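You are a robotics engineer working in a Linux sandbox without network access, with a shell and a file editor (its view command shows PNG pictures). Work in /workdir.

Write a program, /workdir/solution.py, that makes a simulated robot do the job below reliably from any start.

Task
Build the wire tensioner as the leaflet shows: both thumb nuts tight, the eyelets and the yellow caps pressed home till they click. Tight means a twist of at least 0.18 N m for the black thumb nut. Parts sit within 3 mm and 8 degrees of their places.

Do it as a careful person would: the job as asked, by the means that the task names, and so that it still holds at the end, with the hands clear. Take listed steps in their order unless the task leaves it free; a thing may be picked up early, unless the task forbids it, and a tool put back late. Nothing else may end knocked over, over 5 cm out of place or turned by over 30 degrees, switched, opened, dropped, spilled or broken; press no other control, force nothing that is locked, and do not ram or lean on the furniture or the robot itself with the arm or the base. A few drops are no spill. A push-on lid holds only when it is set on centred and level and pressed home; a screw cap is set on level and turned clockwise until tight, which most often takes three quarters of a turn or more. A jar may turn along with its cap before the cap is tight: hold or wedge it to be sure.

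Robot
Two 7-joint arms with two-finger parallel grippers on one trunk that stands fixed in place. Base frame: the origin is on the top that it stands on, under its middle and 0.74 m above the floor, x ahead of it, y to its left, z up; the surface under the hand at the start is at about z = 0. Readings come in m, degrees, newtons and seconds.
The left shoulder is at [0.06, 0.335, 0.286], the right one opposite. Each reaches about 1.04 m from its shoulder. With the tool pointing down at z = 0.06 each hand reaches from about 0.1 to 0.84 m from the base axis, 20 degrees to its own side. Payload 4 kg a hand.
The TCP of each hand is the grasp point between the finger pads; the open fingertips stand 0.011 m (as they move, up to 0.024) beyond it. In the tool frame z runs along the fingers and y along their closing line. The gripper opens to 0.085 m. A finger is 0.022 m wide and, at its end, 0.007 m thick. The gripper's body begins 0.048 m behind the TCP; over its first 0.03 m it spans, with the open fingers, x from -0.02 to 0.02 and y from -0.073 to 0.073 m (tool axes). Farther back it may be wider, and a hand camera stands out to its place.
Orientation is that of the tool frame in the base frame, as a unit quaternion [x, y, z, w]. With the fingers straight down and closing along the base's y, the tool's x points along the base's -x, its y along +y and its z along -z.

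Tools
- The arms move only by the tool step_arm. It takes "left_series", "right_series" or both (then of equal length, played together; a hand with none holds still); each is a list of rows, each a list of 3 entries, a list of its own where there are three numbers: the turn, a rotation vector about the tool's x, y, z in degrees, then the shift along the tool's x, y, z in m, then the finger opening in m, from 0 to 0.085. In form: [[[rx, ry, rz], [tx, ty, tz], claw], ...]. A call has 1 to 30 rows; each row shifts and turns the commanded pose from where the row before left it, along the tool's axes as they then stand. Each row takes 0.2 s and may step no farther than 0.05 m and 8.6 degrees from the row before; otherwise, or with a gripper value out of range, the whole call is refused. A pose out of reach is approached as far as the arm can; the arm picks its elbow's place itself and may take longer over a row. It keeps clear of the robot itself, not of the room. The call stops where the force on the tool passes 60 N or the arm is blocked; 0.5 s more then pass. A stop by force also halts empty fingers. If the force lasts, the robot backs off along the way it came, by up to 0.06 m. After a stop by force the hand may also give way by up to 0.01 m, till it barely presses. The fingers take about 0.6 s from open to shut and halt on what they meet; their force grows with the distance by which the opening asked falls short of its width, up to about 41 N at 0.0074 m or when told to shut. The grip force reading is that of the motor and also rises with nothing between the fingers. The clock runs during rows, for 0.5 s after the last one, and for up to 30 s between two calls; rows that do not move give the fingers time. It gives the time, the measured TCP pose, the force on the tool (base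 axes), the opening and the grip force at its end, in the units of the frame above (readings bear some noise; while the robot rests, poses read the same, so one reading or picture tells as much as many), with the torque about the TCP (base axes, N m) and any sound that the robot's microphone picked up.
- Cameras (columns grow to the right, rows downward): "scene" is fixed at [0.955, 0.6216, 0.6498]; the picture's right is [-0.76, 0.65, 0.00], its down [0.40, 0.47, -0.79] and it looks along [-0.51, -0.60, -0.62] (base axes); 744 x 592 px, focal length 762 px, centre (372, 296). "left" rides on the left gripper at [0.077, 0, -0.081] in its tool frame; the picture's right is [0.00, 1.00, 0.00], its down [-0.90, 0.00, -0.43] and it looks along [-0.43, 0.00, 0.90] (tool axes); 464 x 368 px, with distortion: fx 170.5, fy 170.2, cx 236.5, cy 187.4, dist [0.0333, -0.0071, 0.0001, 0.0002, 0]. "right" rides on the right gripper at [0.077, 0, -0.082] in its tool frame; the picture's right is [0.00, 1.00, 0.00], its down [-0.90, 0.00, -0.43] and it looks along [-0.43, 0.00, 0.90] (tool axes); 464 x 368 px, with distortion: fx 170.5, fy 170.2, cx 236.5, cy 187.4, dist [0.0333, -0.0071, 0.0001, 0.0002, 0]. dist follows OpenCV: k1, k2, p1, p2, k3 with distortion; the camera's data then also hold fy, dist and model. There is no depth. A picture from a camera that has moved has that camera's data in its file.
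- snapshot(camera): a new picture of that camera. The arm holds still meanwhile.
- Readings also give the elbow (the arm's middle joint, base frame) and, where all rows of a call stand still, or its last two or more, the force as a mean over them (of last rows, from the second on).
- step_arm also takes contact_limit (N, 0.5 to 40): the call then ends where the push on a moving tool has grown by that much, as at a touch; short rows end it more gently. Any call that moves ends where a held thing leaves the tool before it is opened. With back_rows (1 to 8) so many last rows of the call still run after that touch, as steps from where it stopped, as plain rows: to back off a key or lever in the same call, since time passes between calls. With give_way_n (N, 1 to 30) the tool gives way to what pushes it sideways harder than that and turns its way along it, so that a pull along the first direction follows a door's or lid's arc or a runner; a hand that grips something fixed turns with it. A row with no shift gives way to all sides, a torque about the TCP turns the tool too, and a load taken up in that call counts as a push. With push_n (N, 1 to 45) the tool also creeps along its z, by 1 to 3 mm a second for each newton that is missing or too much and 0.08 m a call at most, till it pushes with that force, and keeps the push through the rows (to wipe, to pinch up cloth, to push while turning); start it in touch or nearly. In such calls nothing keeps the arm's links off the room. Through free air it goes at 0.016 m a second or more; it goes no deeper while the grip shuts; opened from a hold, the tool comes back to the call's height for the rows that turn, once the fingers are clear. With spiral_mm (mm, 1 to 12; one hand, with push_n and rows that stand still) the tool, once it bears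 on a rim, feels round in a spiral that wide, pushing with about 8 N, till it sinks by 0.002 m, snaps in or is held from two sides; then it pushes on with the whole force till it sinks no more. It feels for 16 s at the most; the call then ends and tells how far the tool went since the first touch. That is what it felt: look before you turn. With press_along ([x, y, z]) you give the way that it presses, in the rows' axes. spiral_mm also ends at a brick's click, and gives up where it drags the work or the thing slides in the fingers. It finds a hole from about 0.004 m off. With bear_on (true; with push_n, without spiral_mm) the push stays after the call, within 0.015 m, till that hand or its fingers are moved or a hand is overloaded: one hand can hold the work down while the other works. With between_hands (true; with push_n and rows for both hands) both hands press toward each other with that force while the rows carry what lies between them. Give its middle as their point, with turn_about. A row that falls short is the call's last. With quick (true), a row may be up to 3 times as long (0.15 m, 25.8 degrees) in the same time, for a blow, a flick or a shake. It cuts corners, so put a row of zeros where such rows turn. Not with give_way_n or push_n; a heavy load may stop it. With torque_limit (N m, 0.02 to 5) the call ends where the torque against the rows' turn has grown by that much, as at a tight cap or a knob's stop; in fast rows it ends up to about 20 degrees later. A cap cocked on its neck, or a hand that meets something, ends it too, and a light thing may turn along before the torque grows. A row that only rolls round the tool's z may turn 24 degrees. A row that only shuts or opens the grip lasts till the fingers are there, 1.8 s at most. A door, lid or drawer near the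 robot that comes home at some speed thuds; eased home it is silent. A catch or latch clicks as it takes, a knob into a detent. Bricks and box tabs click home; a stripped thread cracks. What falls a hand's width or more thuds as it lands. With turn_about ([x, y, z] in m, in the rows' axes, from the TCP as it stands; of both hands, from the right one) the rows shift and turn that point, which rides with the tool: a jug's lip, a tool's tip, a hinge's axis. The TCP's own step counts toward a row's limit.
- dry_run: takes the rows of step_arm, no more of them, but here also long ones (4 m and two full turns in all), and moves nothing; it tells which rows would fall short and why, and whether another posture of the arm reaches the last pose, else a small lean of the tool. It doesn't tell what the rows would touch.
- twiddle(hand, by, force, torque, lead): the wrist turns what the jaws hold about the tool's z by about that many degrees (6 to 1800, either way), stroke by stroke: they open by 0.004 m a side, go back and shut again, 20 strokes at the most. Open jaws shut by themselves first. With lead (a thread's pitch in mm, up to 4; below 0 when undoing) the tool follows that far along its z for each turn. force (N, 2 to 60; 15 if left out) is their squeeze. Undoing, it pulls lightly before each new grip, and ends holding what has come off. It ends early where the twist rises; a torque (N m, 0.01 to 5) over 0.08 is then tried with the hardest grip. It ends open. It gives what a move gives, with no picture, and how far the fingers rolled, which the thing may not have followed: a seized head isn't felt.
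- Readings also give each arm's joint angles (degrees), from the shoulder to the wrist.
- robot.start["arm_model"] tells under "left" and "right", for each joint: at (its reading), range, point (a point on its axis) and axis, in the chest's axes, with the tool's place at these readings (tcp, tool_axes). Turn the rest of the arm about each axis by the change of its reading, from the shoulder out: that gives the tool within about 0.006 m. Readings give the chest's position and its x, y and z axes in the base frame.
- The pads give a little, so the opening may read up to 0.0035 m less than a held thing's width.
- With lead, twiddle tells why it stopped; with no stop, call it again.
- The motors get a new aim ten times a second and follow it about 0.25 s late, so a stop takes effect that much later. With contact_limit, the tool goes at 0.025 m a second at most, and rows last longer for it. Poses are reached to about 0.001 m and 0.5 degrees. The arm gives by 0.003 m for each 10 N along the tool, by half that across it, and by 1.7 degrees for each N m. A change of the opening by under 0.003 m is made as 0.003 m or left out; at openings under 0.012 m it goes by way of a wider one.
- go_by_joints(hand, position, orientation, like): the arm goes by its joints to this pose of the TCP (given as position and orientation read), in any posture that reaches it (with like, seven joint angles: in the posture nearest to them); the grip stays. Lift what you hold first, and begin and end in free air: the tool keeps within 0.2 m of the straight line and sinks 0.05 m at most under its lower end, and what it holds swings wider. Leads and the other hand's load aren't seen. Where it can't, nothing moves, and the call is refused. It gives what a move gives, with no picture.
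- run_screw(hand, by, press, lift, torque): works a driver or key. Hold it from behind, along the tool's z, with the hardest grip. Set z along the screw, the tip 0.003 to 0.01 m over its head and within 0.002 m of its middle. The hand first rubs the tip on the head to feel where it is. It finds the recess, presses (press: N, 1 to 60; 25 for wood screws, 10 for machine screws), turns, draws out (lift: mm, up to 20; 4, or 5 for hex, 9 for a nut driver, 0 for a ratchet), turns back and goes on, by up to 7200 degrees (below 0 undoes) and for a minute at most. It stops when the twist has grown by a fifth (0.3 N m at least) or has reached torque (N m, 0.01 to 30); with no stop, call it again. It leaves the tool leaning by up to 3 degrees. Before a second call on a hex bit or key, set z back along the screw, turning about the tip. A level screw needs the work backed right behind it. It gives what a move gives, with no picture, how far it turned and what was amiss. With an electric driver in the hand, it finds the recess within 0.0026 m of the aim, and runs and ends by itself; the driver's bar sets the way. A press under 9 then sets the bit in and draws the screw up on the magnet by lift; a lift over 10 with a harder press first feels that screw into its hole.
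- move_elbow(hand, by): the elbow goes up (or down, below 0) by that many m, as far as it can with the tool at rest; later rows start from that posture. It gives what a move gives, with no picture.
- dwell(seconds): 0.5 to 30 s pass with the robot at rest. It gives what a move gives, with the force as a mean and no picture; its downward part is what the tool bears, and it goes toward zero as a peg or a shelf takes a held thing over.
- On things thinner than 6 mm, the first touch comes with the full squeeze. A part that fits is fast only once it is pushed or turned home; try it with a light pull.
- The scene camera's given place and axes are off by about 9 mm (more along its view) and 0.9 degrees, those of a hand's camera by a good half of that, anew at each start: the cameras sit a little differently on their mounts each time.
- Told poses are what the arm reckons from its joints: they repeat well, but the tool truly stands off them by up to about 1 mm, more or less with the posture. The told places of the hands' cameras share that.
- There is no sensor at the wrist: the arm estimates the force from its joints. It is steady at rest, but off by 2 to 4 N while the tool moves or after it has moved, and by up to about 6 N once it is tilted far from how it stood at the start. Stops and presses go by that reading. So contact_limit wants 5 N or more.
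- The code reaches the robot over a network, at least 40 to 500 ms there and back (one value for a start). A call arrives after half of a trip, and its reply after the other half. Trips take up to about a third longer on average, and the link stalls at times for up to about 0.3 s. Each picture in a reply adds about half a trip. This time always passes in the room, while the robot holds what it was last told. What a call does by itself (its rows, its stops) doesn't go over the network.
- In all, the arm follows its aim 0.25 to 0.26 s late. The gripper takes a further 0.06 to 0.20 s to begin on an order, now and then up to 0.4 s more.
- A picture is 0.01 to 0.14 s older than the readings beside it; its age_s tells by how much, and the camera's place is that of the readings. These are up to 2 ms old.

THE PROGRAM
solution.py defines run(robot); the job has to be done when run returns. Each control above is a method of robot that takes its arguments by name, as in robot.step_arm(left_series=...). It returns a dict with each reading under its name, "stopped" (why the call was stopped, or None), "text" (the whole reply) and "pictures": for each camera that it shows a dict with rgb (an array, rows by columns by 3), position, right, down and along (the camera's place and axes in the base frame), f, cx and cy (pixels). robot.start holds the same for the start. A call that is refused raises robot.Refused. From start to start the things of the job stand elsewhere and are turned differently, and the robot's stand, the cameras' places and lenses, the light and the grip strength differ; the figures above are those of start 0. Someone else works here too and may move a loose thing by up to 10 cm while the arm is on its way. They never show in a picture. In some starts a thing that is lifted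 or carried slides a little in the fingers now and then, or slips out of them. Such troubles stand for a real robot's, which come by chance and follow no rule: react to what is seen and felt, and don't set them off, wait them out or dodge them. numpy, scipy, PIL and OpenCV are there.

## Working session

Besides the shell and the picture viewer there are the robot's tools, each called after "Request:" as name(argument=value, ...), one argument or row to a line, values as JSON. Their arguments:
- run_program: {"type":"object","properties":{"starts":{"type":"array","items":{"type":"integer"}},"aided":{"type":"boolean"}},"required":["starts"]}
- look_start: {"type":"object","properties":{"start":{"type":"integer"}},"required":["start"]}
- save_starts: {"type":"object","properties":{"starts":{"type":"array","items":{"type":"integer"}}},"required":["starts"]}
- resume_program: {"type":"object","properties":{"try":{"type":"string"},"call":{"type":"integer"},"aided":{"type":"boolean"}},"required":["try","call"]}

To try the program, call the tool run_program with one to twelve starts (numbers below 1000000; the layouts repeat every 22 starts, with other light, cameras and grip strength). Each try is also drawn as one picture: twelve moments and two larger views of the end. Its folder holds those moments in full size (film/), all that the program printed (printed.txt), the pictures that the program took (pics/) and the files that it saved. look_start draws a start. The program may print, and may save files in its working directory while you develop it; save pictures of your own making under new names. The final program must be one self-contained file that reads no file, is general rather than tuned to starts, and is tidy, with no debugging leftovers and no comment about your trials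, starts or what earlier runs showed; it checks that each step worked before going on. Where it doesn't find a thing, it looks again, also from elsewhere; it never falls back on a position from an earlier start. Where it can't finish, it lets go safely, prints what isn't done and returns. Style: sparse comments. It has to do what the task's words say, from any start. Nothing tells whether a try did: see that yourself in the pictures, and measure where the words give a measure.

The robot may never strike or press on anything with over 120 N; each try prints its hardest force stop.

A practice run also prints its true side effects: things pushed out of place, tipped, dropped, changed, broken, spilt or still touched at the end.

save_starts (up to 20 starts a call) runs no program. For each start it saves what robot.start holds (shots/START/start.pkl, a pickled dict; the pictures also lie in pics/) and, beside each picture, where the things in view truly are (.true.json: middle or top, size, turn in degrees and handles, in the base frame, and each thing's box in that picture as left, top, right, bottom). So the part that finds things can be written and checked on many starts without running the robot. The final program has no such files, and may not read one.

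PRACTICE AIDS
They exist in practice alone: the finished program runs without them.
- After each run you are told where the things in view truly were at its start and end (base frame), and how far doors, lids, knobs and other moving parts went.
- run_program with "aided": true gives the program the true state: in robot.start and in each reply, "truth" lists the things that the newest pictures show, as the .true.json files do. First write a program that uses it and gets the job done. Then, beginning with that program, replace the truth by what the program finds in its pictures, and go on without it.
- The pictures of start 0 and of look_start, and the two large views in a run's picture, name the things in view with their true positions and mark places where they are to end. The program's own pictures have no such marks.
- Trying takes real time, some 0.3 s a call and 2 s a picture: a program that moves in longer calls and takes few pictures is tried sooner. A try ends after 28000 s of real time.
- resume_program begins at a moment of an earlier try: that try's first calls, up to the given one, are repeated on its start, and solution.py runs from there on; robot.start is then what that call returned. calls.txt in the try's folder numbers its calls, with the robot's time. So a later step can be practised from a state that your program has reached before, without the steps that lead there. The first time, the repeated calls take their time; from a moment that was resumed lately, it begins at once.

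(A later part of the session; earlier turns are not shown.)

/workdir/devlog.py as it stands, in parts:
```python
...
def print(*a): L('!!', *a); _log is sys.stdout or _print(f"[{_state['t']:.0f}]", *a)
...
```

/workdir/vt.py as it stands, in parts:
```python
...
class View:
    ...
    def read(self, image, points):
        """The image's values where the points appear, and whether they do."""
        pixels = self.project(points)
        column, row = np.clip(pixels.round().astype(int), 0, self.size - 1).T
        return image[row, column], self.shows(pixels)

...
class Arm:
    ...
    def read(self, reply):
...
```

```bash
cd /workdir && sed -n 400,790p src/e_job.py
```

```text
            views += self.locate_plate(arm, play=1.)
            arm.first_view.remount(arm.mount)
        leaflet = find_leaflet(views)
        bench.leaflet = bench.leaflet if leaflet is None else leaflet
        self.pilot.choose_parking()
        self.survey(lambda _: all(len(bench.of_kind(kind)) >= bench.wanted(kind) for kind in KINDS), bench.plate[:3, 3])
        bench.footholds += [thing.pose[:2, 3] for thing in bench.things if thing.kind] + [bench.plate[:2, 3]]
        for thing in bench.things:
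            thing.checked = bool(thing.kind)

    # ---- taking and putting down

    def seat_efforts(self, arm, step, choices):
        seats = self.bench.seat(step) @ KINDS[step.kind].turns
        return self.pilot.grip_efforts(arm, seats, choices, step) + max(self.tries[arm, step] - 1, 0)

    def picks(self, step):
        """The easiest ways to take each part to the seat, or else to a place from which that is easy."""
        bench, kind = self.bench, KINDS[step.kind]
        onward = {arm: self.seat_efforts(arm, step, kind.fitting).min(1) + [grip.penalty for grip in kind.fitting]
                  for arm in self.arms}
        detour = 2.5 + min(efforts.min() for efforts in onward.values())
        for thing in bench.of_kind(step.kind):
            ways = [(False, kind.moving, kind.turns)] + [(True, kind.fitting, kind.turns)] * int(bench.lies_free(thing))
            if thing.askew:
                flips = frame(z=np.array([0, kind.prisms[0][5:].sum()]), roll=[0, 180])[:1 + kind.reversible]
                ways = [(False, righting_grips(kind, thing.pose @ flip), flip[None]) for flip in flips]
            for (direct, choices, turns), arm in product(ways, self.arms):
                if not choices or not thing.checked:
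                    continue
                efforts = self.pilot.grip_efforts(arm, thing.pose @ turns, choices, target=thing)
                efforts += (onward[arm] if direct else np.array([detour + grip.penalty for grip in choices]))[:, None]
                i, j = np.unravel_index(efforts.argmin(), efforts.shape)
                effort = efforts[i, j] + .4 * self.pilot.is_parked(arm) + thing.doubt - 6 * (thing.is_raised or thing.askew)
                if np.isfinite(effort):
                    yield Pick(arm, thing, choices[i], turns[j], direct, effort)

    def choose_pick(self, step):
        bench = self.bench
        known = self.take_stock(step.kind, bench.wanted(step.kind))
        if known < (1 if self.searched == step.kind else bench.wanted(step.kind)):
            self.search(step.kind, known)
        must_drag = self.balks % 3 == 2
        for bench.slack in SLACKS[:1] if must_drag else SLACKS:
            picks = list(self.picks(step))
            if picks:
                return min(picks, key=lambda pick: pick.effort)
        parts = [thing for thing in bench.of_kind(step.kind) if thing.checked]
        self.balks += 1
        if parts and must_drag:
            self.drag(parts[0])
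        else:
            bench.things = [thing for thing in bench.things if thing not in parts and (
                thing.kind and bench.wanted(thing.kind) or parts and min(gap(thing.pose, part.pose) for part in parts) > .12)]
            self.plate_moved = True
        raise Retry(f'found no {step.kind} that can be taken and fitted')

    def drag(self, thing):
        """Slides a part that is hemmed in toward the open, under the shut fingertips."""
        bench, pilot = self.bench, self.pilot
        bench.things.remove(thing)
        self.miss(thing.pose)
        top = np.r_[thing.middle[:2], carry(thing.pose, corners(KINDS[thing.kind].body))[:, 2].max()]
        ways = 25 * MM * frame(yaw=np.arange(0, 360, 15))[:, :3, 0]
        lanes = top - (0, 0, 3 * MM) + np.linspace(.4, 1.6, 4)[:, None, None] * ways
        way = ways[distance_to(bench.solids(), lanes).sum(0).argmax()]
        heading, share = grid(np.arange(0, 360, 15), [0, .1, .2])
        touch = np.concatenate([frame(*(top + share[:, None] * way).T, heading) @ push.pose for push in pushes(0)])
        stages = np.stack([raised(touch, 25 * MM), touch, frame(*way) @ touch])
        dislike = np.concatenate([push.penalty + 3 * share for push in pushes(0)])
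        efforts = np.array([pilot.effort(arm, stages, 0.) + dislike for arm in self.arms])
        if np.isinf(efforts.min()):
            raise Retry(f'the {thing.kind} is out of reach')
        i, j = np.unravel_index(efforts.argmin(), efforts.shape)
        arm = self.arms[i]
        arm.claw = 0
        pilot.travel(arm, *stages[:2, j])
        for _ in range(2):
            arm.feel(raised(touch[j], -8 * MM))
        pressing = raised(arm.aim, -2 * MM)
        arm.play([pressing] + line(pressing, frame(*way) @ pressing, 4 * MM))
        arm.move(raised(arm.pose, .06))
        bench.things.append(replace(thing, pose=frame(*way) @ thing.pose, checked=False, askew=False, doubt=0))

    def balk(self, arm, pose, reason):
        self.pilot.shunned.append((arm.side, pose))
        self.balks += 1
        raise Retry(reason)

    def aim_at(self, pick):
        """Goes near the part and sees exactly where it is; returns the stops on the way down to it."""
        arm, thing, bench = pick.arm, pick.thing, self.bench
        name, kind, planned = thing.kind, KINDS[thing.kind], pick.pose
        arm.claw = pick.grip.opening
        self.pilot.travel(arm, approach(planned)[0])
        view = self.look(arm)
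        if thing not in bench.things or thing.kind != name:
            self.miss(thing.pose)
            raise Retry(f'the {name} is not where it was')
        if not thing.askew:
            pose, support = fit([view], kind.outline, thing.pose, (1.5, 1.5) if thing in self.shown else (6, 3, 1.5),
                                (0, 1) if kind.is_round else (0, 1, 5))
            if thing not in self.shown and support < .55:
                thing.distrust()
                raise Retry(f'the {name} does not look as it should')
            thing.pose = pose
        stops = approach(pick.pose)
        if (norm(turn(planned, pick.pose)) > 15 or pick.direct and not bench.lies_free(thing)
                or np.isinf(self.pilot.effort(arm, stops[:, None], pick.grip.opening, thing)[0])):
            self.balk(arm, planned, f'the {name} needs another grip')
        return stops

    def take(self, pick):
        arm, thing, grip, bench = pick.arm, pick.thing, pick.grip, self.bench
        name, kind, stops = thing.kind, KINDS[thing.kind], self.aim_at(pick)
        self.pilot.travel(arm, *stops[1:])
        for _ in range(2):
            if not arm.is_at(stops[2]):
                arm.feel(stops[2])
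        if not arm.is_at(stops[2]):
            thing.checked = not thing.askew
            self.balk(arm, stops[2], f'something is in the way of the fingers at the {name}')
        arm.set_claw(0)
        soft = name in LOOKALIKE and grip.width / 3 < arm.opening < grip.width - 3.5 * MM
        if not (soft or -3.5 * MM < arm.opening - grip.width < 2 * MM):
            thing.distrust()
            arm.set_claw(grip.opening)
            self.balk(arm, stops[2], f'the fingers missed the {name}')
        if name in LOOKALIKE and grip.width > 2 * kind.height:
            thing.kind, thing.felt = 'pad' if soft else 'disc', True
        if thing.kind != name:
            arm.set_claw(grip.opening)
            bench.sort_lookalikes()
            raise Retry(f'that is a {thing.kind}')
        in_hand = inv(grip.pose)
        in_hand[[0, 2], 3] = (inv(arm.pose) @ thing.pose @ pick.turn)[[0, 2], 3]
        bench.things.remove(thing)
        arm.load = Load(name, grip, in_hand, arm.opening, sure=not thing.askew or (thing.pose @ pick.turn)[2, 2] > .95)
        if pick.direct:
            arm.load.pixels = arm.view().margin(kind, arm.pose @ in_hand)
        self.pilot.rise(arm)
        bench.slack = self.balks = 0

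    def set_aside(self, arm, step):
        """Puts the held part on a free place from which it is easy to fit."""
        bench, pilot, load, kind = self.bench, self.pilot, arm.load, KINDS[arm.load.kind]
        onward = {hand: self.seat_efforts(hand, step, kind.fitting).min(1) for hand in self.arms}
        spots = bench.free_spots((kind.length / 2 + 25) * MM)
        reach = np.array([norm(spots - hand.chain.shoulder * (1, 1, 0), axis=1) for hand in self.arms])
        spots = spots[np.argsort((abs(reach - .5) ** 2).sum(0) * 10 + .3 * norm(spots - arm.pose[:3, 3], axis=1))]
        best_effort, best = np.inf, None
        for i, spot in enumerate(spots[::len(spots) // 40 + 1]):
            poses = frame(*spot, np.arange(0, 360, 15))
            down = pilot.grip_efforts(arm, poses @ load.grip.rest, [load.grip])[0]
            again = np.min([(pilot.grip_efforts(hand, poses, kind.fitting) + onward[hand][:, None]).min(0)
                            + .4 * (hand is not arm) for hand in self.arms], axis=0)
            efforts = down + np.minimum(again.min() if kind.is_round else again, 12 + i)
            if efforts.min() < best_effort:
                best_effort, best = efforts.min(), poses[efforts.argmin()]
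            if best_effort < min(effort.min() for effort in onward.values()) + 2 + .15 * i:
                break
        if best is None:
            raise Retry(f'no free place for the {load.kind}')
        stops = approach(best @ load.grip.rest @ inv(load.pose))
        pilot.travel(arm, stops[0])
        self.look(arm)
        if distance_to(bench.solids(), carry(best, kind.outline[:, :3])).min() < 10 * MM:
            self.balk(arm, stops[2], 'the free place is taken')
        pilot.travel(arm, *stops[1:])
        for _ in range(2):
            if arm.pose[2, 3] > stops[2, 2, 3] + 3 * MM:
                arm.feel(raised(stops[2], -MM))
        arm.let_go()
        bench.things.append(Thing(load.kind, kind.colour, best, kind.prisms, .3, 1., 1., felt=True, checked=load.sure))
        arm.move(stops[1])
        pilot.travel(arm, stops[0])
        self.look(arm)

    # ---- fitting

    def thread_on(self, arm, step, seated):
        """Lowers the held part onto its post or into its slot, dabbing round for the hole where it stands on top."""
        entry, rest = raised(seated, step.entry), raised(seated, step.rest)
        arm.move(raised(entry, 4 * MM), within=.4 * MM)
        if step.kind in SHALLOW:
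            beside = arm.dab(entry @ frame(y=5 * MM))
            return arm.search(raised(entry, -beside), SHALLOW[step.kind], 30)
        for _ in range(6):
            arm.feel(raised(arm.aim, rest[2, 3] - arm.aim[2, 3] - 2 * MM))
            if arm.pose[2, 3] - rest[2, 3] < min(5 * MM, (step.entry - step.rest) / 2):
                return True
            level = raised(arm.aim, arm.pose[2, 3] - arm.aim[2, 3])
            if not arm.search(level, 1.3 * MM, 30 if level[2, 3] > entry[2, 3] - 4 * MM else 8):
                break
        return False

    def insert(self, arm, step):
        """Sets the held part in its place, and presses it home if it is one that clicks."""
        bench, kind = self.bench, KINDS[step.kind]
        for bench.slack in SLACKS:
            efforts = self.seat_efforts(arm, step, [arm.load.grip])[0]
            if np.isfinite(efforts.min()):
                break
        else:
            raise Retry('the seat is out of reach with this grip')
        hold = kind.turns[efforts.argmin()] @ inv(arm.load.pose)
        self.pilot.look_down(arm, approach(bench.seat(step) @ hold, step)[0])
        uncovered = self.follow_plate(arm).ground & arm.load.pixels
        if uncovered.sum() > 25 and self.slides[step] < 3:
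            self.slides[step] += 1
            raise Retry(f'the {step.kind} has slid in the fingers')
        above, seated = approach(bench.seat(step) @ hold, step)
        self.pilot.travel(arm, above, seated)
        arm.clicked = False
        is_on = self.thread_on(arm, step, seated)
        if is_on and step.kind in CLICKING:
            arm.press(26, seated[2, 3] - 2 * MM)
            is_on = arm.clicked or arm.pose[2, 3] - seated[2, 3] < step.rest + 1.5 * MM
        if not is_on:
            raise Retry(f'the {step.name} does not go on')
        arm.let_go()
        bench.fitted.append(step)
        arm.move(above)
        self.clicked += [step] * arm.clicked

    def write_off(self, step):
        self.bench.fitted.remove(step)
        self.miss(self.bench.seat(step))
        raise Retry(f'the {step.name} has not stayed on')

    def shows_on_seat(self, step, view):
        seat = self.bench.seat(step)
        pose, support = fit([view], KINDS[step.kind].outline, seat, (2, 1.5), (2,), any_tone=True)
        return support > .4 and gap(pose, seat) < 4 * MM

    def confirm(self, step):
        """Looks whether the part sits on its seat, in doubt also from elsewhere."""
        seat = self.bench.seat(step)
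        arm = min(self.arms, key=lambda arm: gap(arm.pose, seat))
        self.pilot.look_down(arm, tool_frame(*raised(seat, max(step.entry, .015) + .034)[:3, 3], yaw_of(arm.pose), 0))
        if not (self.shows_on_seat(step, self.follow_plate(arm))
                or any(self.shows_on_seat(step, view) for view in self.views_of_plate(arm, seat))):
            self.write_off(step)

    def go_over(self, step, choices, whole_turn=False):
        """Brings an empty hand over a fitted part; returns it and its pose for work there."""
        upright = frame(yaw=np.arange(0, 360, 15))
        if step.kind == 'eyelet':
            upright = frame(pitch=-90) @ frame(6.5 * MM) @ upright
        options = []
        for arm, grip in product(self.arms, choices):
            efforts = self.pilot.grip_efforts(arm, self.bench.seat(step) @ upright, [grip], step)[0]
            efforts += grip.penalty + .4 * self.pilot.is_parked(arm) + 4 * whole_turn * np.isinf(efforts).mean()
            options.append((efforts.min(), arm, upright[efforts.argmin()] @ grip.pose))
        effort, arm, hold = min(options, key=lambda option: option[0])
        if np.isinf(effort):
            raise Retry(f'the {step.name} is out of reach')
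        arm.claw = choices[0].opening
        self.pilot.look_down(arm, approach(self.bench.seat(step) @ hold, step)[0])
        self.follow_plate(arm)
        above, seated = approach(self.bench.seat(step) @ hold, step)
        self.pilot.travel(arm, above, seated)
        return arm, seated

    def tighten(self, step):
        grip = KINDS['nut'].fitting[0]
        arm, seated = self.go_over(step, [grip], whole_turn=True)

        def level_with_nut():
            left_to_go = np.clip(step.rest - self.turned[step] / 360 * THREAD_PITCH * MM, 0, step.rest)
            arm.move(frame(*(raised(seated, left_to_go + MM) - arm.pose)[:3, 3]) @ arm.pose)

        def twiddle(by, **options):
            level_with_nut()
            reply = arm.call('twiddle', hand=arm.side, by=by, lead=np.sign(by) * THREAD_PITCH, **options)
            self.turned[step] += reply['fingers rolled']
            return 'torque' in (arm.stopped or '')

        level_with_nut()
        arm.set_claw(0)
        width = arm.opening
        arm.set_claw(grip.opening)
        if abs(width - grip.width) > 4 * MM:
            self.turned[step] = 0
            self.write_off(step)
        tight = 0
        for call in range(8):
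            tight = tight + 1 if twiddle(90 if tight else 800, torque=.3) else 0
            if tight == 2:
                break
            if tight and self.turned[step] < 360 and call < 2:
                # It binds at the top of the thread: back off and start anew.
                twiddle(-180)
                tight = 0
        arm.set_claw(grip.opening)
        arm.move(raised(arm.pose, .07))
        if tight < 2:
            raise Retry(f'the {step.name} is not tight')

    def push_home(self, step):
        """Presses a part that has not clicked with the shut fingertips."""
        top = 20 if step.kind == 'eyelet' else 14
        arm, seated = self.go_over(step, pushes(top))
        arm.set_claw(0)
        arm.clicked = False
        arm.feel(raised(seated, -MM))
        arm.press(52, seated[2, 3] - 5 * MM)
        depth = seated[2, 3] - arm.pose[2, 3]
        arm.move(raised(arm.pose, .06))
        if arm.clicked:
            self.clicked.append(step)
        elif depth > 3.5 * MM:
            self.write_off(step)

    def tidy_hands(self, step):
        """After a mishap: up, and rid of whatever is held."""
        for arm in self.arms:
            if arm.has_lost_load():
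                if norm((arm.pose @ arm.load.pose - self.bench.seat(step))[:2, 3]) < 5 * MM:
                    self.bench.fitted.append(step)
                self.miss(arm.pose)
                arm.let_go()
            self.pilot.rise(arm)
            if self.plate_moved and not self.pilot.is_parked(arm):
                self.find_plate_again(arm)
            if arm.load:
                arm.load.sure = False
                self.set_aside(arm, step)

    def put_on(self, step):
        for _ in range(5):
            pick = self.choose_pick(step)
            self.take(pick)
            if pick.direct:
                self.tries[pick.arm, step] += 1
                return self.insert(pick.arm, step)
            self.set_aside(pick.arm, step)
        raise Retry(f'found no grip with which to fit the {step.name}')

    def attempt(self, step):
        self.bench.slack = 0.
        self.tidy_hands(step)
        if step not in self.bench.fitted:
            self.put_on(step)
        if step.kind == 'nut':
            self.tighten(step)
        elif step.kind in CLICKING:
            for _ in range(3):
                if step not in self.clicked:
                    self.push_home(step)
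        else:
            self.confirm(step)

    def finish(self):
        for arm in self.arms:
            if arm.load:
                with suppress(Retry):
                    self.tidy_hands(STEPS[len(self.bench.fitted)])
            if arm.load:
                with suppress(Retry):
                    arm.feel(raised(arm.pose, -arm.pose[2, 3]))
                arm.let_go()
        for arm in self.arms:
            with suppress(Retry):
                if not self.pilot.is_parked(arm):
                    self.pilot.park(arm)


def persist(action, tries):
    for _ in range(tries):
        try:
            action()
            return True
        except (Retry, ValueError, cv2.error) as trouble:
            print(trouble)
    return False


def run(robot):
    builder = Builder(robot)
    left = list(STEPS)
    if persist(builder.get_bearings, 3):
        while left and persist(lambda: builder.attempt(left[0]), 24):
            left.pop(0)
    builder.finish()
    left = [step for step in STEPS if step in left or step.kind in CLICKING and step not in builder.clicked]
    print('not done: ' + ', '.join(step.name for step in left) if left else 'the tensioner is built')
```

```bash
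cd /workdir && cat devlog.py; for s in 161 159 164; do echo "=== $s"; cat runs/040_start$s/printed.txt | tail -30; done; ls runs/040_start161; awk 'length>120' vt.py | wc -l; awk 'length>130' vt.py | wc -l; python -m pyflakes vt.py 2>&1 | head
```

```text
# ---- development log
import sys, time, functools, os, pickle, traceback
_log = open('log.txt','w',buffering=1)
_state = {'t': 0, 'n': 0, 't0': time.time(), 'views': [], 'truth': None}
_print = print
def L(*a): _print(f"[{_state['n']} {_state['t']:.0f}s]", *a, file=_log)
def print(*a): L('!!', *a); _log is sys.stdout or _print(f"[{_state['t']:.0f}]", *a)
def P(T): return f"({T[0,3]*1e3:.1f},{T[1,3]*1e3:.1f},{T[2,3]*1e3:.1f} y{yaw_of(T):.1f})"
def TP(T): return f"({T[0,3]*1e3:.0f},{T[1,3]*1e3:.0f},{T[2,3]*1e3:.0f} h{yaw_of(T):.0f} t{np.degrees(np.arcsin(T[2,0])):.0f})"
def wrap(cls, name, before=None, after=None):
    f = getattr(cls, name)
    @functools.wraps(f)
    def g(*a, **k):
        if before: before(*a, **k)
        r = f(*a, **k)
        if after: after(r, *a, **k)
        return r
    setattr(cls, name, g)
def _call(r, arm, control, **k):
    _state['t'] = r['time']; _state['n'] += 1
    if r.get('truth'): _state['truth'] = r['truth']
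    extra = [x[:150] for x in r['text'].split('\n') if x and not (control == 'move_elbow' and 'reach' in x) and not x.startswith(('left_', 'right_', 'time', 'chest', 'left joints', 'right joints'))]
    _press.append((arm.pose[2, 3], arm.force[2]))
    extra = [x for x in extra if 'changed by as much' not in x and 'so far' not in x]
    if extra or control != 'step_arm' or abs(arm.force[2]) > 40:
        L('   ', control, {a: b for a, b in k.items() if a in ('contact_limit', 'push_n', 'by')}, P(arm.pose), 'F', r[arm.side + '_ft_force'], 'op', arm.opening, 'q', np.degrees(arm.joints).round().astype(int).tolist() if control != 'step_arm' or any('reach' in e for e in extra) else '', [e.replace('the force on the tool changed by as much as was asked', 'TOUCH').split('; the comm')[0] for e in extra])
wrap(Arm, 'call', after=_call)
wrap(Arm, 'allows', after=lambda r, arm, poses: r or L('    dry run refused', TP(poses[-1]), arm.robot.dry_run(**{arm.side + '_series': arm.rows(poses[::-(len(poses) // 31 + 1)][::-1])})['text'][:260]))
wrap(Pilot, 'fly', after=lambda r, s, arm, *a: L('  flew', arm.side, TP(arm.pose), np.degrees(arm.joints).round().astype(int).tolist()))
wrap(Builder, 'attempt', before=lambda s, step: L('STEP', step.name, 'real', round(time.time() - _state['t0'])))
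wrap(Builder, 'choose_pick', after=lambda p, s, step: L('  pick', p.arm.side, p.thing.kind, P(p.thing.pose), TP(p.pose), 'direct' if p.direct else 'aside', f'e{p.effort:.1f} s{p.thing.support:.2f} w{p.thing.whiteness:.2f}'))
wrap(Builder, 'take', after=lambda r, s, p: L('  took', P(p.thing.pose), f's{p.thing.support:.2f} op {p.arm.opening*1e3:.1f}', 'in hand', ((p.arm.load.pose - inv(p.grip.pose))[:3, 3] * 1e3).round(1)))
_dabs = []
wrap(Arm, 'dab', after=lambda r, arm, place: _dabs.append(f"{(arm.pose - _state['seated'])[0,3]*1e3:.1f},{(arm.pose - _state['seated'])[1,3]*1e3:.1f}:{r*1e3:.1f}/{arm.force[2]:.0f}"))
wrap(Arm, 'search', after=lambda r, arm, *a: (L('    search', r, ' '.join(_dabs)), _dabs.clear()))
wrap(Builder, 'thread_on', before=lambda s, arm, step, seated: _state.update(seated=seated), after=lambda r, s, arm, step, seated: L('    threaded', r, ((arm.pose - seated)[:3, 3] * 1e3).round(1), 'rest', step.rest * 1e3, 'entry', round(step.entry * 1e3, 1)))
wrap(Arm, 'feel', after=lambda r, arm, goal: L('    feel', 'touch' if arm.stopped else 'free', ((arm.pose - goal)[:3, 3] * 1e3).round(1), 'F', arm.force[2]))
_press = []
wrap(Arm, 'press', before=lambda arm, *a: _press.clear(), after=lambda r, arm, force, floor: L('    press', force, arm.clicked, ' '.join(f'{(z - floor) * 1e3:.1f}/{f:.0f}' for z, f in _press)))
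def _height(s, step, view):
    seat = s.bench.seat(step); pose, support = fit([view], KINDS[step.kind].outline, seat, (2, 1.5), (2,), any_tone=True)
    return f'{(pose - seat)[2, 3] * 1e3:.1f}({support:.2f})'
wrap(Builder, 'shows_on_seat', after=lambda r, s, step, v: L('    height', _height(s, step, v) + ('' if r else '!')))
wrap(Builder, 'follow_plate', after=lambda r, s, arm: L('    plate', P(s.bench.plate), _true_plate(), 'uncovered', (r.ground & arm.load.pixels).sum() if arm.load else '', 'lever', P(inv(LEVER_SEAT) @ s.bench.lever) if s.bench.lever is not LEVER_SEAT else ''))
wrap(Builder, 'locate_plate', after=lambda r, s, arm, *a, **k: L('  located', len(r), P(s.bench.plate), (arm.mount[:3] * 1e3).round(1), np.degrees(arm.mount[3:]).round(2)))
wrap(Builder, 'get_bearings', after=lambda r, s: L('BEARINGS', s.bench.leaflet is not None and P(s.bench.leaflet), '; '.join(f'{t.kind or t.colour} {t.pose[0,3]*1e3:.0f},{t.pose[1,3]*1e3:.0f}' for t in s.bench.things)))
wrap(Builder, 'set_aside', after=lambda r, s, arm, step: L('  aside', TP(arm.pose)))
wrap(Arm, 'let_go', before=lambda arm: L('    let go, part at', P(arm.pose @ arm.load.pose)))

wrap(Builder, 'examine', after=lambda r, s, t, name: L('  examined', name, '->', t.kind, P(t.pose), 'askew' if t.askew else '', f'tilt {np.degrees(np.arccos(t.pose[2, 2].clip(-1, 1))):.0f} doubt {t.doubt}', [(x['name'][-8:], x['centre'], x['tilt']) for x in _state['truth'] or () if norm(t.middle - x['centre']) < .03]))
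wrap(Builder, 'search', before=lambda s, name, known: L('  search for', name, known))
def _true_plate(): return [(t['centre'][:2], t['yaw']) for t in _state['truth'] or () if 'plate' in t['name']]
def _view(arm):
    r = arm.robot.snapshot(camera=arm.side); _state['n'] += 1; _state['truth'] = r.get('truth')
    if _log is not sys.stdout:
        p = dict(r['pictures'][arm.side]); p['rgb'] = cv2.imencode('.png', p['rgb'])[1]
        with open('views.pkl', 'ab') as f: pickle.dump(dict(n=_state['n'], side=arm.side, picture=p, mount=arm.mount, pose=arm.pose, load=arm.load and (arm.load.kind, arm.load.pose), truth=r.get('truth'), where=[s.name for s in traceback.extract_stack()[-12:] if s.name != 'g']), f)
    return View(r['pictures'][arm.side], arm.mount)
Arm.view = _view
wrap(Builder, 'scene', after=lambda r, s: _state.update(n=_state['n'] + 1))
=== 161
[244] the fingers missed the disc
[272] the fingers missed the disc
[391] the pad needs another grip
[418] the pad needs another grip
[1419] the tensioner is built
=== 159
[144] the fingers missed the eyelet
[1015] the tensioner is built
=== 164
[69] the fingers missed the eyelet
[1093] the tensioner is built
calls.txt
film
film.png
log.txt
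pics
printed.txt
solution.py
views.pkl
31
1
python3.13: No module named pyflakes
```

View /workdir/runs/040_start161/film.png

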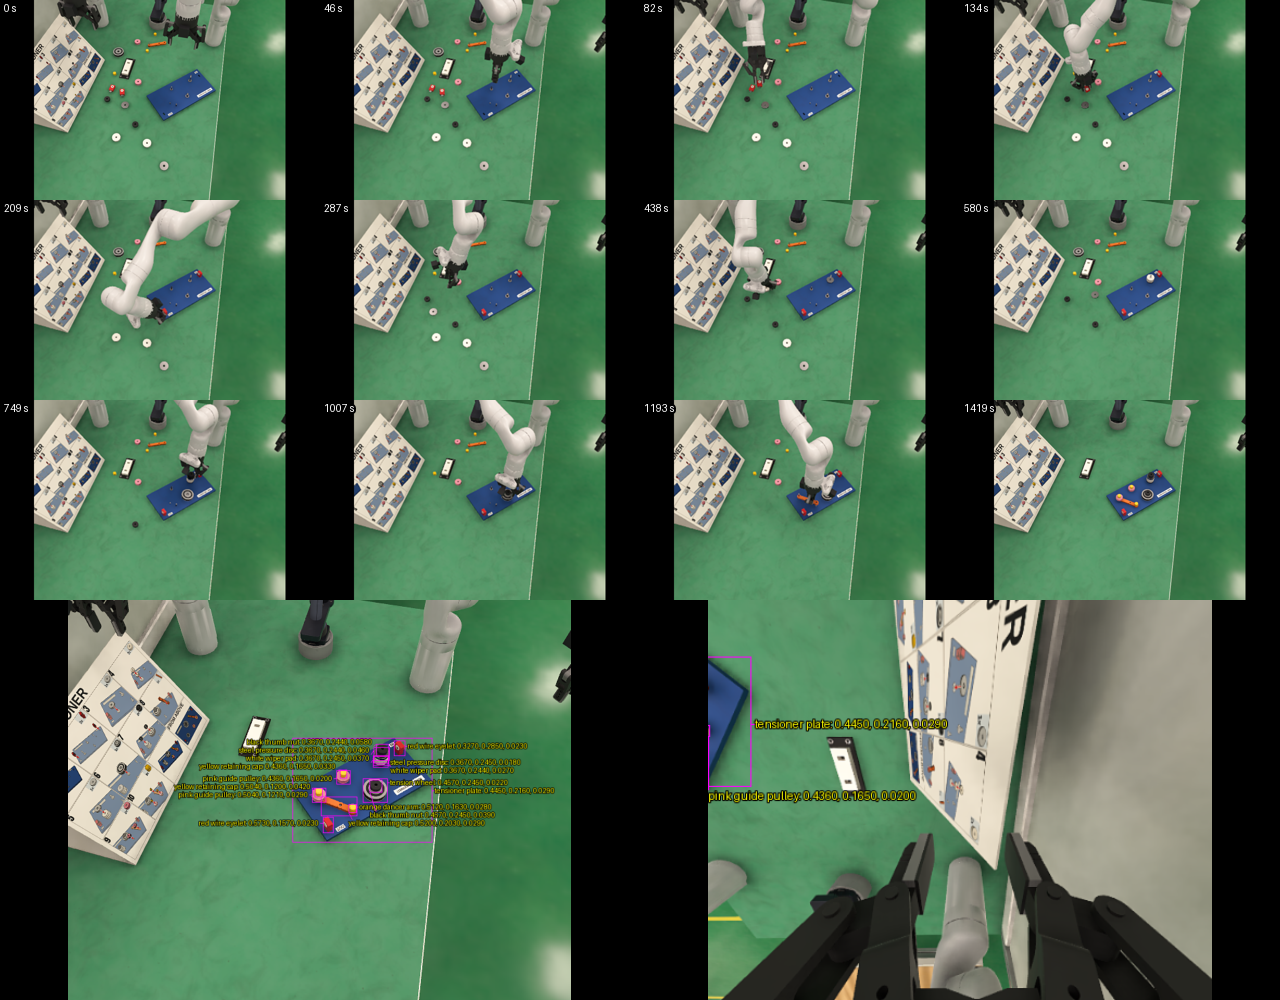

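```bash
cd /workdir && grep -n -B12 -A8 'missed the disc' runs/040_start161/log.txt | cut -c1-230 | head -70; echo; grep -n -B6 -A4 'another grip' runs/040_start161/log.txt | cut -c1-230 | head -40
```

```text
55-[79 162s]   flew left (586,145,65 h-45 t-32) [28, 73, 14, 32, -1, 105, 25]
56-[108 214s]     search True -3.7,-4.0:0.6/7 -0.4,-0.2:0.1/8 -0.6,0.3:0.1/7 0.1,-1.1:0.4/6 0.8,1.5:0.1/7 -2.2,-0.7:0.5/8 1.8,-1.1:0.5/6 -0.9,1.8:0.4/7 -1.1,-2.0:0.8/8 1.9,0.9:0.6/6 -3.2,0.8:0.9/6 0.7,-2.2:1.0/6 0.6,3.1:0.8/5 -2.7
57-[108 214s]     threaded True [ 0.5 -3.6  5.3] rest 4.0 entry 9.0
58-[115 221s]     step_arm {} (588.1,141.4,38.7 y-45.3) F [3.1, 1.7, 14.6] op 0.0221 q  ['heard: snap']
59-[116 222s]     press 26 True 7.3/11 7.3/14 4.0/9 3.9/12 3.4/14 2.9/16 -0.5/15 -0.5/3
60-[116 222s]     let go, part at (571.6,158.6,20.4 y29.5)
61-[118 225s] STEP lower steel disc real 263
62-[119 226s]   pick right disc (565.8,-29.0,0.0 y0.0) (566,-29,24 h30 t0) direct e1.4 s0.91 w0.44
63-[120 232s]   flew left (271,587,250 h50 t-0) [-19, 8, 36, 111, -5, 63, 7]
64-[121 236s]   flew right (566,-28,105 h30 t0) [35, 48, 9, 71, -7, 61, 4]
65-[123 238s]   flew right (565,-28,50 h30 t-0) [35, 52, 8, 73, -8, 55, 5]
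66-[124 240s]     feel free [ 0.2 -0.4 -0.7] F 0.5
67:[126 244s] !! the fingers missed the disc
68-[126 244s] STEP lower steel disc real 275
69-[128 248s]   flew right (596,-122,65 h30 t-0) [25, 50, 7, 76, -7, 54, 14]
70-[130 251s]   flew right (498,44,64 h30 t-0) [45, 50, 9, 76, -8, 55, -5]
71-[132 256s]   flew right (507,-150,65 h120 t0) [12, 41, -16, 98, 15, 43, 85]
72-[133 256s]   examined disc -> disc (615.1,-66.1,7.0 y-125.4) askew tilt 1 doubt 1 []
73-[133 256s]   pick right disc (615.1,-66.1,7.0 y-125.4) (622,-73,32 h-46 t-1) aside e-0.6 s1.00 w0.44
74-[134 264s]   flew right (622,-74,111 h-46 t-1) [36, 53, 26, 62, -23, 70, -57]
75-[136 266s]   flew right (622,-73,57 h-46 t-1) [35, 57, 25, 65, -24, 63, -56]
76-[137 269s]     feel free [-1.   0.5  0.1] F 1.5
77:[139 272s] !! the fingers missed the disc
78-[139 272s] STEP lower steel disc real 299
79-[141 276s]   flew right (548,-138,72 h-30 t-0) [34, 45, 22, 89, -20, 51, -35]
80-[143 279s]   flew right (604,69,72 h-30 t0) [43, 64, 22, 45, -20, 74, -57]
81-[146 285s]     move_elbow {'by': 0.2} (481.1,-26.0,50.9 y-60.5) F [0.5, 0.8, 0.5] op 0.0493 q [58, 50, 20, 86, 5, 51, -109] []
82-[146 285s]   flew right (481,-26,51 h-60 t20) [58, 50, 20, 86, 5, 51, -109]
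83-[147 285s]   examined disc -> disc (610.4,-70.1,-0.1 y96.3) askew tilt 2 doubt 2 []
84-[147 285s]   pick left disc (610.4,-70.1,-0.1 y96.3) (615,-73,26 h-33 t8) aside e0.8 s1.00 w0.44
85-[149 293s]   flew right (388,-335,330 h0 t-0) [8, 3, 10, 99, 0, 78, 2]

120-[192 382s]     feel free [ 0.2 -0.6  1.1] F 3.3
121-[192 382s]     let go, part at (475.1,-50.5,0.1 y135.1)
122-[195 386s]   flew right (484,-59,107 h135 t15) [14, 44, -18, 86, -2, 57, 109]
123-[196 386s]   aside (484,-59,107 h135 t15)
124-[196 386s]   pick right pad (475.4,-49.8,0.0 y0.0) (475,-50,25 h30 t0) direct e1.2 s0.66 w1.00
125-[197 391s]   flew right (476,-49,104 h30 t0) [45, 39, 17, 92, -14, 51, 8]
126:[198 391s] !! the pad needs another grip
127-[198 391s] STEP lower pad real 407
128-[198 391s]   pick right pad (476.3,-50.1,0.0 y0.0) (478,-48,27 h60 t-15) aside e3.4 s0.53 w1.00
129-[199 394s]   flew right (483,-40,107 h60 t-15) [44, 49, 12, 72, -3, 73, 26]
130-[201 396s]   flew right (477,-47,52 h60 t-15) [44, 52, 13, 77, -4, 65, 27]
--
135-[208 410s]     feel free [0.1 0.3 1.1] F 1.3
136-[208 410s]     let go, part at (475.2,-49.7,0.1 y0.2)
137-[211 415s]   flew right (488,-50,108 h0 t-15) [40, 49, 22, 74, -23, 76, -14]
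138-[212 415s]   aside (488,-50,108 h0 t-15)
139-[212 415s]   pick right pad (473.9,-49.5,0.0 y0.0) (474,-50,25 h60 t0) direct e1.2 s0.84 w1.00
140-[213 418s]   flew right (475,-50,106 h60 t0) [41, 38, 10, 92, -8, 50, 33]
141:[214 418s] !! the pad needs another grip
142-[214 418s] STEP lower pad real 435
143-[214 418s]   pick right pad (474.8,-49.1,0.0 y-0.0) (477,-49,27 h-0 t-15) aside e3.4 s0.53 w0.99
144-[215 422s]   flew right (487,-49,106 h-0 t-15) [40, 49, 23, 74, -24, 75, -14]
145-[217 425s]   flew right (479,-50,52 h-0 t-15) [41, 53, 22, 78, -25, 68, -12]
```

```bash
cd /workdir && for s in 159 164 160; do echo == $s; grep -n -B7 -A6 'missed the' runs/040_start$s/log.txt | cut -c1-230 | head -30; grep 'press ' runs/040_start$s/log.txt | cut -c1-200; done
```

```text
== 159
56-[80 127s]   flew left (297,118,103 h-15 t-30) [37, 38, 6, 102, -12, 69, -9]
57-[81 127s]   aside (297,118,103 h-15 t-30)
58-[81 127s]   pick right eyelet (274.5,121.6,0.0 y-14.2) (261,125,26 h-14 t45) direct e3.2 s0.80 w0.93
59-[82 131s]   flew left (272,588,251 h50 t-0) [-18, 8, 37, 110, -5, 64, 7]
60-[84 138s]   flew right (235,132,96 h-14 t45) [103, 50, 15, 92, 37, 60, -132]
61-[86 140s]   flew right (260,127,52 h-14 t45) [101, 54, 16, 94, 39, 53, -134]
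62-[87 142s]     feel free [ 0.2  0.1 -0.1] F 3.0
63:[89 144s] !! the fingers missed the eyelet
64-[89 144s] STEP eyelet in the OUT slot real 156
65-[91 148s]   flew right (252,219,66 h-0 t-0) [64, 51, -12, 74, 11, 56, -79]
66-[93 151s]   flew right (251,27,66 h0 t-0) [53, 34, -13, 113, 13, 34, -73]
67-[96 156s]     move_elbow {'by': 0.2} (163.6,46.8,65.9 y89.8) F [0.1, 1.3, 0.5] op 0.0347 q [58, 35, -24, 115, 24, 35, -8] []
68-[96 156s]   flew right (164,47,66 h90 t0) [58, 35, -24, 115, 24, 35, -8]
69-[97 156s]   examined eyelet -> None (273.7,123.1,0.0 y-13.9)  tilt 0 doubt 1 []
[62 97s]     press 26 True 9.0/10 8.5/14 7.3/12 6.3/16 6.2/20 3.0/17 2.5/2
[138 210s]     press 26 True 7.1/9 6.3/13 3.3/9 3.3/4
[396 897s]     press 26 True 3.6/6 3.5/9 3.4/13 2.5/15 2.5/4
[436 945s]     press 26 True 3.6/9 3.5/11 3.5/14 3.5/18 3.4/21 3.4/23 3.1/25 1.5/26 1.5/-0
[479 1006s]     press 26 True 3.5/4 3.4/7 3.4/10 3.3/13 3.2/16 3.2/19 3.1/22 2.1/23 2.2/2
== 164
16-[24 51s] BEARINGS (582.2,246.0,0.0 y89.4) pulley 909,-13; cap 824,114; cap 742,103; eyelet 746,-109; pulley 574,160; eyelet 551,82; lever 738,-234; cap 637,-199; plain 643,77; pad 447,91; pad 536,-225; disc 339,147; nut 224,22;
17-[24 51s] STEP eyelet in the IN slot real 52
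18-[24 51s]   pick right eyelet (746.1,-108.7,0.0 y82.5) (744,-124,25 h82 t50) direct e2.0 s0.98 w0.70
19-[26 62s]     move_elbow {'by': 0.2} (740.6,-154.4,92.4 y82.5) F [-0.6, 0.4, -0.1] op 0.0347 q [-11, 67, -15, 56, -42, 63, 109] []
20-[26 62s]   flew right (741,-154,92 h83 t50) [-11, 67, -15, 56, -42, 63, 109]
21-[28 64s]   flew right (745,-122,51 h83 t50) [-8, 72, -15, 54, -42, 60, 110]
22-[29 66s]     feel free [-0.1  0.3 -1.2] F 0.7
23:[31 69s] !! the fingers missed the eyelet
24-[31 69s] STEP eyelet in the IN slot real 67
25-[33 73s]   flew right (653,-77,66 h60 t0) [30, 59, 17, 57, -16, 66, 46]
26-[35 76s]   flew right (734,-241,66 h30 t0) [15, 65, 23, 43, -22, 75, 31]
27-[38 82s]     move_elbow {'by': 0.2} (612.4,-96.2,66.1 y-60.0) F [-0.4, -0.7, 0.3] op 0.0347 q [34, 54, 23, 70, -21, 61, -69] []
28-[38 82s]   flew right (612,-96,66 h-60 t-0) [34, 54, 23, 70, -21, 61, -69]
29-[39 82s]   examined eyelet -> None (746.3,-107.1,0.0 y82.5)  tilt 0 doubt 1 []
[70 127s]     press 26 True 10.1/12 8.5/13 8.2/16 7.1/16 6.9/19 6.8/23 3.0/21 3.1/6
[115 203s]     press 26 True 5.8/6 5.7/10 5.5/12 5.4/14 3.0/14 2.9/16 2.3/17 2.2/19 -0.4/19 -0.1/-0
[390 960s]     press 26 True 3.8/4 3.7/8 3.7/11 3.7/14 3.6/16 3.6/20 3.5/23 2.5/24 2.5/1
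[429 1015s]     press 26 True 3.1/7 3.1/9 3.0/12 3.0/14 2.9/18 2.5/18 2.5/1
[475 1085s]     press 26 True 3.4/7 3.4/10 3.3/12 3.3/15 3.2/17 3.2/20 3.1/22 3.1/24 2.1/25 2.2/3
== 160
37-[61 131s]     press 26 True 8.3/11 6.5/14 6.1/17 5.1/22 5.0/25 1.2/20 1.4/3
38-[61 131s]     let go, part at (291.7,108.0,22.7 y-86.7)
39-[63 134s] STEP eyelet in the OUT slot real 133
40-[64 135s]   pick left eyelet (464.2,-227.6,0.0 y-57.4) (462,-224,25 h-57 t0) aside e3.9 s0.85 w0.81
41-[65 140s]   flew left (463,-224,106 h-57 t-0) [53, 64, -2, 37, 2, 80, 3]
42-[67 143s]   flew left (460,-228,50 h-56 t0) [54, 66, -2, 41, 1, 72, 1]
43-[68 146s]     feel free [ 0.5 -1.   0.1] F 0.1
44:[70 148s] !! the fingers missed the eyelet
45-[70 148s] STEP eyelet in the OUT slot real 144
46-[72 152s]   flew left (520,-110,66 h-60 t0) [43, 57, -2, 59, 2, 63, 15]
47-[74 155s]   flew left (330,-220,66 h-60 t-0) [63, 54, -2, 66, 1, 60, -5]
48-[76 159s]   flew left (343,-174,65 h30 t0) [71, 51, 21, 76, -19, 56, -77]
49-[77 159s]   examined eyelet -> eyelet (503.4,-207.8,25.6 y109.5) askew tilt 66 doubt 1 []
50-[77 159s]   pick left eyelet (503.4,-207.8,25.6 y109.5) (484,-216,39 h-168 t-45) aside e-0.3 s1.00 w0.81
[61 131s]     press 26 True 8.3/11 6.5/14 6.1/17 5.1/22 5.0/25 1.2/20 1.4/3
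[123 243s]     press 26 True 8.1/8 7.3/11 7.1/13 5.0/12 5.0/16 0.9/14 1.0/3
[414 1098s]     press 26 True 3.2/9 3.2/13 3.1/17 2.4/21 2.4/3
[442 1137s]     press 26 False 3.7/8 3.7/12 3.6/16 3.6/19 3.5/22 3.5/23 3.4/27 3.8/-0
[458 1158s]     press 52 True 6.5/4 6.4/7 6.3/11 6.3/15 6.2/18 6.1/19 5.8/23 4.9/25 5.4/4
[479 1188s]     press 26 True 3.6/4 3.5/8 3.4/11 3.3/15 3.2/18 3.0/21 2.3/23 2.4/3
```

```bash
cd /workdir && cp -r src src_ctx12 && for f in src/*.py; do awk -v f=$f 'length>120 {print f":"NR": "$0}' $f; done; python - <<'E'
import ast,re,collections
s=open('/workdir/vt.py').read()
t=ast.parse(s)
names=collections.Counter(re.findall(r'[A-Za-z_][A-Za-z_0-9]*',s))
defs=set()
for n in ast.walk(t):
    if isinstance(n,(ast.FunctionDef,ast.ClassDef)): defs.add(n.name)
    if isinstance(n,ast.Name) and isinstance(n.ctx,ast.Store): defs.add(n.id)
    if isinstance(n,ast.Attribute) and isinstance(n.ctx,ast.Store): defs.add(n.attr)
    if isinstance(n,ast.alias): defs.add((n.asname or n.name).split('.')[0])
    if isinstance(n,ast.arg): defs.add(n.arg)
print('once:',[d for d in defs if names[d]<2])
# unused locals / args
for f in ast.walk(t):
    if isinstance(f,ast.FunctionDef):
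        st={n.id for n in ast.walk(f) if isinstance(n,ast.Name) and isinstance(n.ctx,ast.Store)}|{a.arg for a in f.args.args}
        ld={n.id for n in ast.walk(f) if isinstance(n,ast.Name) and isinstance(n.ctx,ast.Load)}
        u=st-ld-{'_','self'}
        if u: print(f.name,u)
at_st={n.attr for n in ast.walk(t) if isinstance(n,ast.Attribute) and isinstance(n.ctx,ast.Store)}
at_ld={n.attr for n in ast.walk(t) if isinstance(n,ast.Attribute) and isinstance(n.ctx,ast.Load)}
print('attrs never read',at_st-at_ld)
E
```

```text
src/a_geometry.py:137:         flat = ring(0, 0, radius / MM, 0, LIGHT, 24)[:, :2] if radius else np.c_[tuple(grid([-1, 1], [-1, 1]))] * (half_length, half_width)
src/a_geometry.py:176:         tips = frame(x * MM, yaw=heading) @ tool_frame(13 * MM * sine * cosine, 0, (floor + 11 * abs(sine)) * MM, 0, tilt)
src/a_geometry.py:191:     leans = leans[(abs(leans) < min(10 + 12 * kind.width * MM / kind.height, 45)) | (abs(leans) >= 80) & (pose[2, 2] < .3)]
src/a_geometry.py:198:         by_faces = frame(z=kind.height / 2, yaw=upward if kind.is_round else 90 * round(upward / 90), pitch=90) @ frame(yaw=90)
src/a_geometry.py:212:         penalty = (dislike + 3 * (1 - held) + np.minimum((lean / 20) ** 2, 8 + abs(abs(lean) - 90) / 10) + hover / MM / 2
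src/a_geometry.py:261:     return Kind(colour, diameter, diameter, prisms, ring(0, 0, diameter / 2, height, tone), frame(yaw=np.arange(0, 360, 15)),
src/a_geometry.py:274:                 prisms[:1], bore(-14.5, 13) + bore(-5.5, 13) + [(18, 6.5, 0)], [(-4, 0, 13, 0, 22), (0, 3, 10, 90, 40)], True)
src/b_vision.py:182:     wrong = showing(view.green, ON_PLATE).sum() + (showing(view.blue, OFF_PLATE) & showing(view.blue, OFF_PLATE, 0)).sum()
src/b_vision.py:213:     """A loose part, or with no kind anything else that lies on the table. Till it is `checked`, it may lie any way up."""
src/b_vision.py:317:             if (view.ground if ground else view.green)[shrunk(~blob, 5) > shrunk(~blob, 11)].mean() < (.3 if known else .4):
src/b_vision.py:374:     own, other = (norm(view.image - blurred(view.image * mask[..., None], 2) / (blurred(mask, 2)[..., None] + 1e-6), axis=2)
src/b_vision.py:410:             errors = np.hstack([sample(away, outline + shift) for (away, _), outline, shift in zip(maps, outlines, shifts)])
src/b_vision.py:417:             seen = np.where(faces, np.clip(3 * facing - .9, 0, 1), .5) * sample(marked, view.project(carry(poses, marks)) + shift)
src/b_vision.py:426:         poses = poses[order].repeat(12, 0) @ frame(0, 0, 0, *random.normal(0, spread, (3, 480)) * (np.arange(480) % 12 > 0))
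src/c_arm.py:83:         centres = np.hstack([carry(T, hand[:, :3]), shoulder + upper * (elbow - shoulder), elbow + fore * (wrist - elbow)])
src/d_bench.py:33:         wall = wall @ frame(max(self.leaflet[:2, 3] @ wall[:2, 0] + LEAFLET_DEPTH * MM, (ARM_BASES @ wall[:2, 0]).max() + .11))
src/d_bench.py:66:         alike = [(pose, kind.prisms, margin) for kind, pose, margin in parts if kind.colour == thing.colour or not thing.kind]
src/d_bench.py:72:         cut = [thing.solid for thing in known] + ([(self.plate, PLATE[1:] + LABELS, 0)] + self.built() if self.sought else [])
src/d_bench.py:78:         things = [thing for thing in things if thing.kind or not any(part.kind and part.covers(thing) for part in things)]
src/e_job.py:35:         return tool_frame(x + radius * np.cos(np.radians(swing)), y + radius * np.sin(np.radians(swing)), z, swing, tilt)
src/e_job.py:66:                                                 other.chain.posture(other.parking[None])[0], target), (2, len(stages), -1))
src/e_job.py:112:                 ways = [grown[i] + rest[-2::-1] for rest, i in zip(*nearest(np.array([way[-1] for way in grown]), other))]
src/e_job.py:131:             if self.clearance(arm, np.linspace(trail[:-1], trail[1:], 5).reshape(-1, 7)) > min(need, max(need - 5 * MM, 0)):
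src/e_job.py:272:             choice = np.where(np.isfinite(effort), effort + abs(rolls - roll) / 15 + abs(tilt - 20 * (i % 2)) / 20, np.inf)
src/e_job.py:283:         bearing, heading, tilt, away = grid(np.arange(0, 360, 30), np.arange(0, 360, 30), [0, 20], np.add([.16, .21], .6 * size))
src/e_job.py:285:         hidden = distance_to(self.bench.solids(thing), middle + sides * np.linspace(.03, .15, 13)[:, None, None]).min(0) < 12 * MM
src/e_job.py:287:             poses = frame(*(middle + away[:, None] * sides).T) @ tool_frame(0, 0, 0, heading, tilt) @ frame(*-arm.camera[:3, 3])
src/e_job.py:309:         tries = [fit(views, PLATE_OUTLINE, rough @ frame(yaw=yaw), (12, 8, 5, 3, 2, 1.5, 1.5), play=play) for yaw in (0, 180)]
src/e_job.py:358:             thing.kind, thing.colour, thing.prisms, thing.seen_from, thing.support = name, kind.colour, kind.prisms, .1, 1.
src/e_job.py:433:                 effort = efforts[i, j] + .4 * self.pilot.is_parked(arm) + thing.doubt - 6 * (thing.is_raised or thing.askew)
src/e_job.py:453:                 thing.kind and bench.wanted(thing.kind) or parts and min(gap(thing.pose, part.pose) for part in parts) > .12)]
once: []
attrs never read set()
```

```bash
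cd /workdir && cat fk.sh; cat ed.py; (time ./fk.sh 3 7) 2>&1 | tail -12; ls -t *.txt | head
```

```text
#!/bin/bash
# usage: fk.sh starts...
cd /workdir; a=(); b=(); i=0; for n in "$@"; do if ((i++%2)); then b+=($n); else a+=($n); fi; done
python fake.py "${a[@]}" > f0.txt 2>&1 & python fake.py "${b[@]}" > f1.txt 2>&1; wait
cat f0.txt f1.txt | grep -v "^==\|is built" | cut -c1-150 | sed "s,the \(.*\) slipped out of the fingers,SLIP \1,; s,needs another grip,regrip," | uniq -c | awk '{$1=($1>1?"x"$1:"")}1' | awk '{printf "%s;", $0; if ($1=="RESULT") print ""}'
G,V,A,B,J=[f'/workdir/src/{n}.py' for n in ('a_geometry','b_vision','c_arm','d_bench','e_job')]
def sub(path, old, new, count=1):
    s=open(path).read()
    assert s.count(old)==count, (s.count(old), path, old)
    open(path,'w').write(s.replace(old,new))
def cut(path, first, nxt, new):
    s=open(path).read(); a=s.index(first); b=s.index(nxt,a+1)
    open(path,'w').write(s[:a]+new+s[b:])
 * go_by_joints; RESULT 3 ok t 950 calls 415 pics 76 cpu 32 [];
 * go_by_joints; the lever regrip; RESULT 7 ok t 987 calls 436 pics 84 cpu 34 [];

real	0m34.434s
user	1m2.970s
sys	0m3.201s
f1.txt
f0.txt
l1.txt
l0.txt
fc.txt
fb.txt
fa.txt
l2.txt
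l3.txt
e.txt
```

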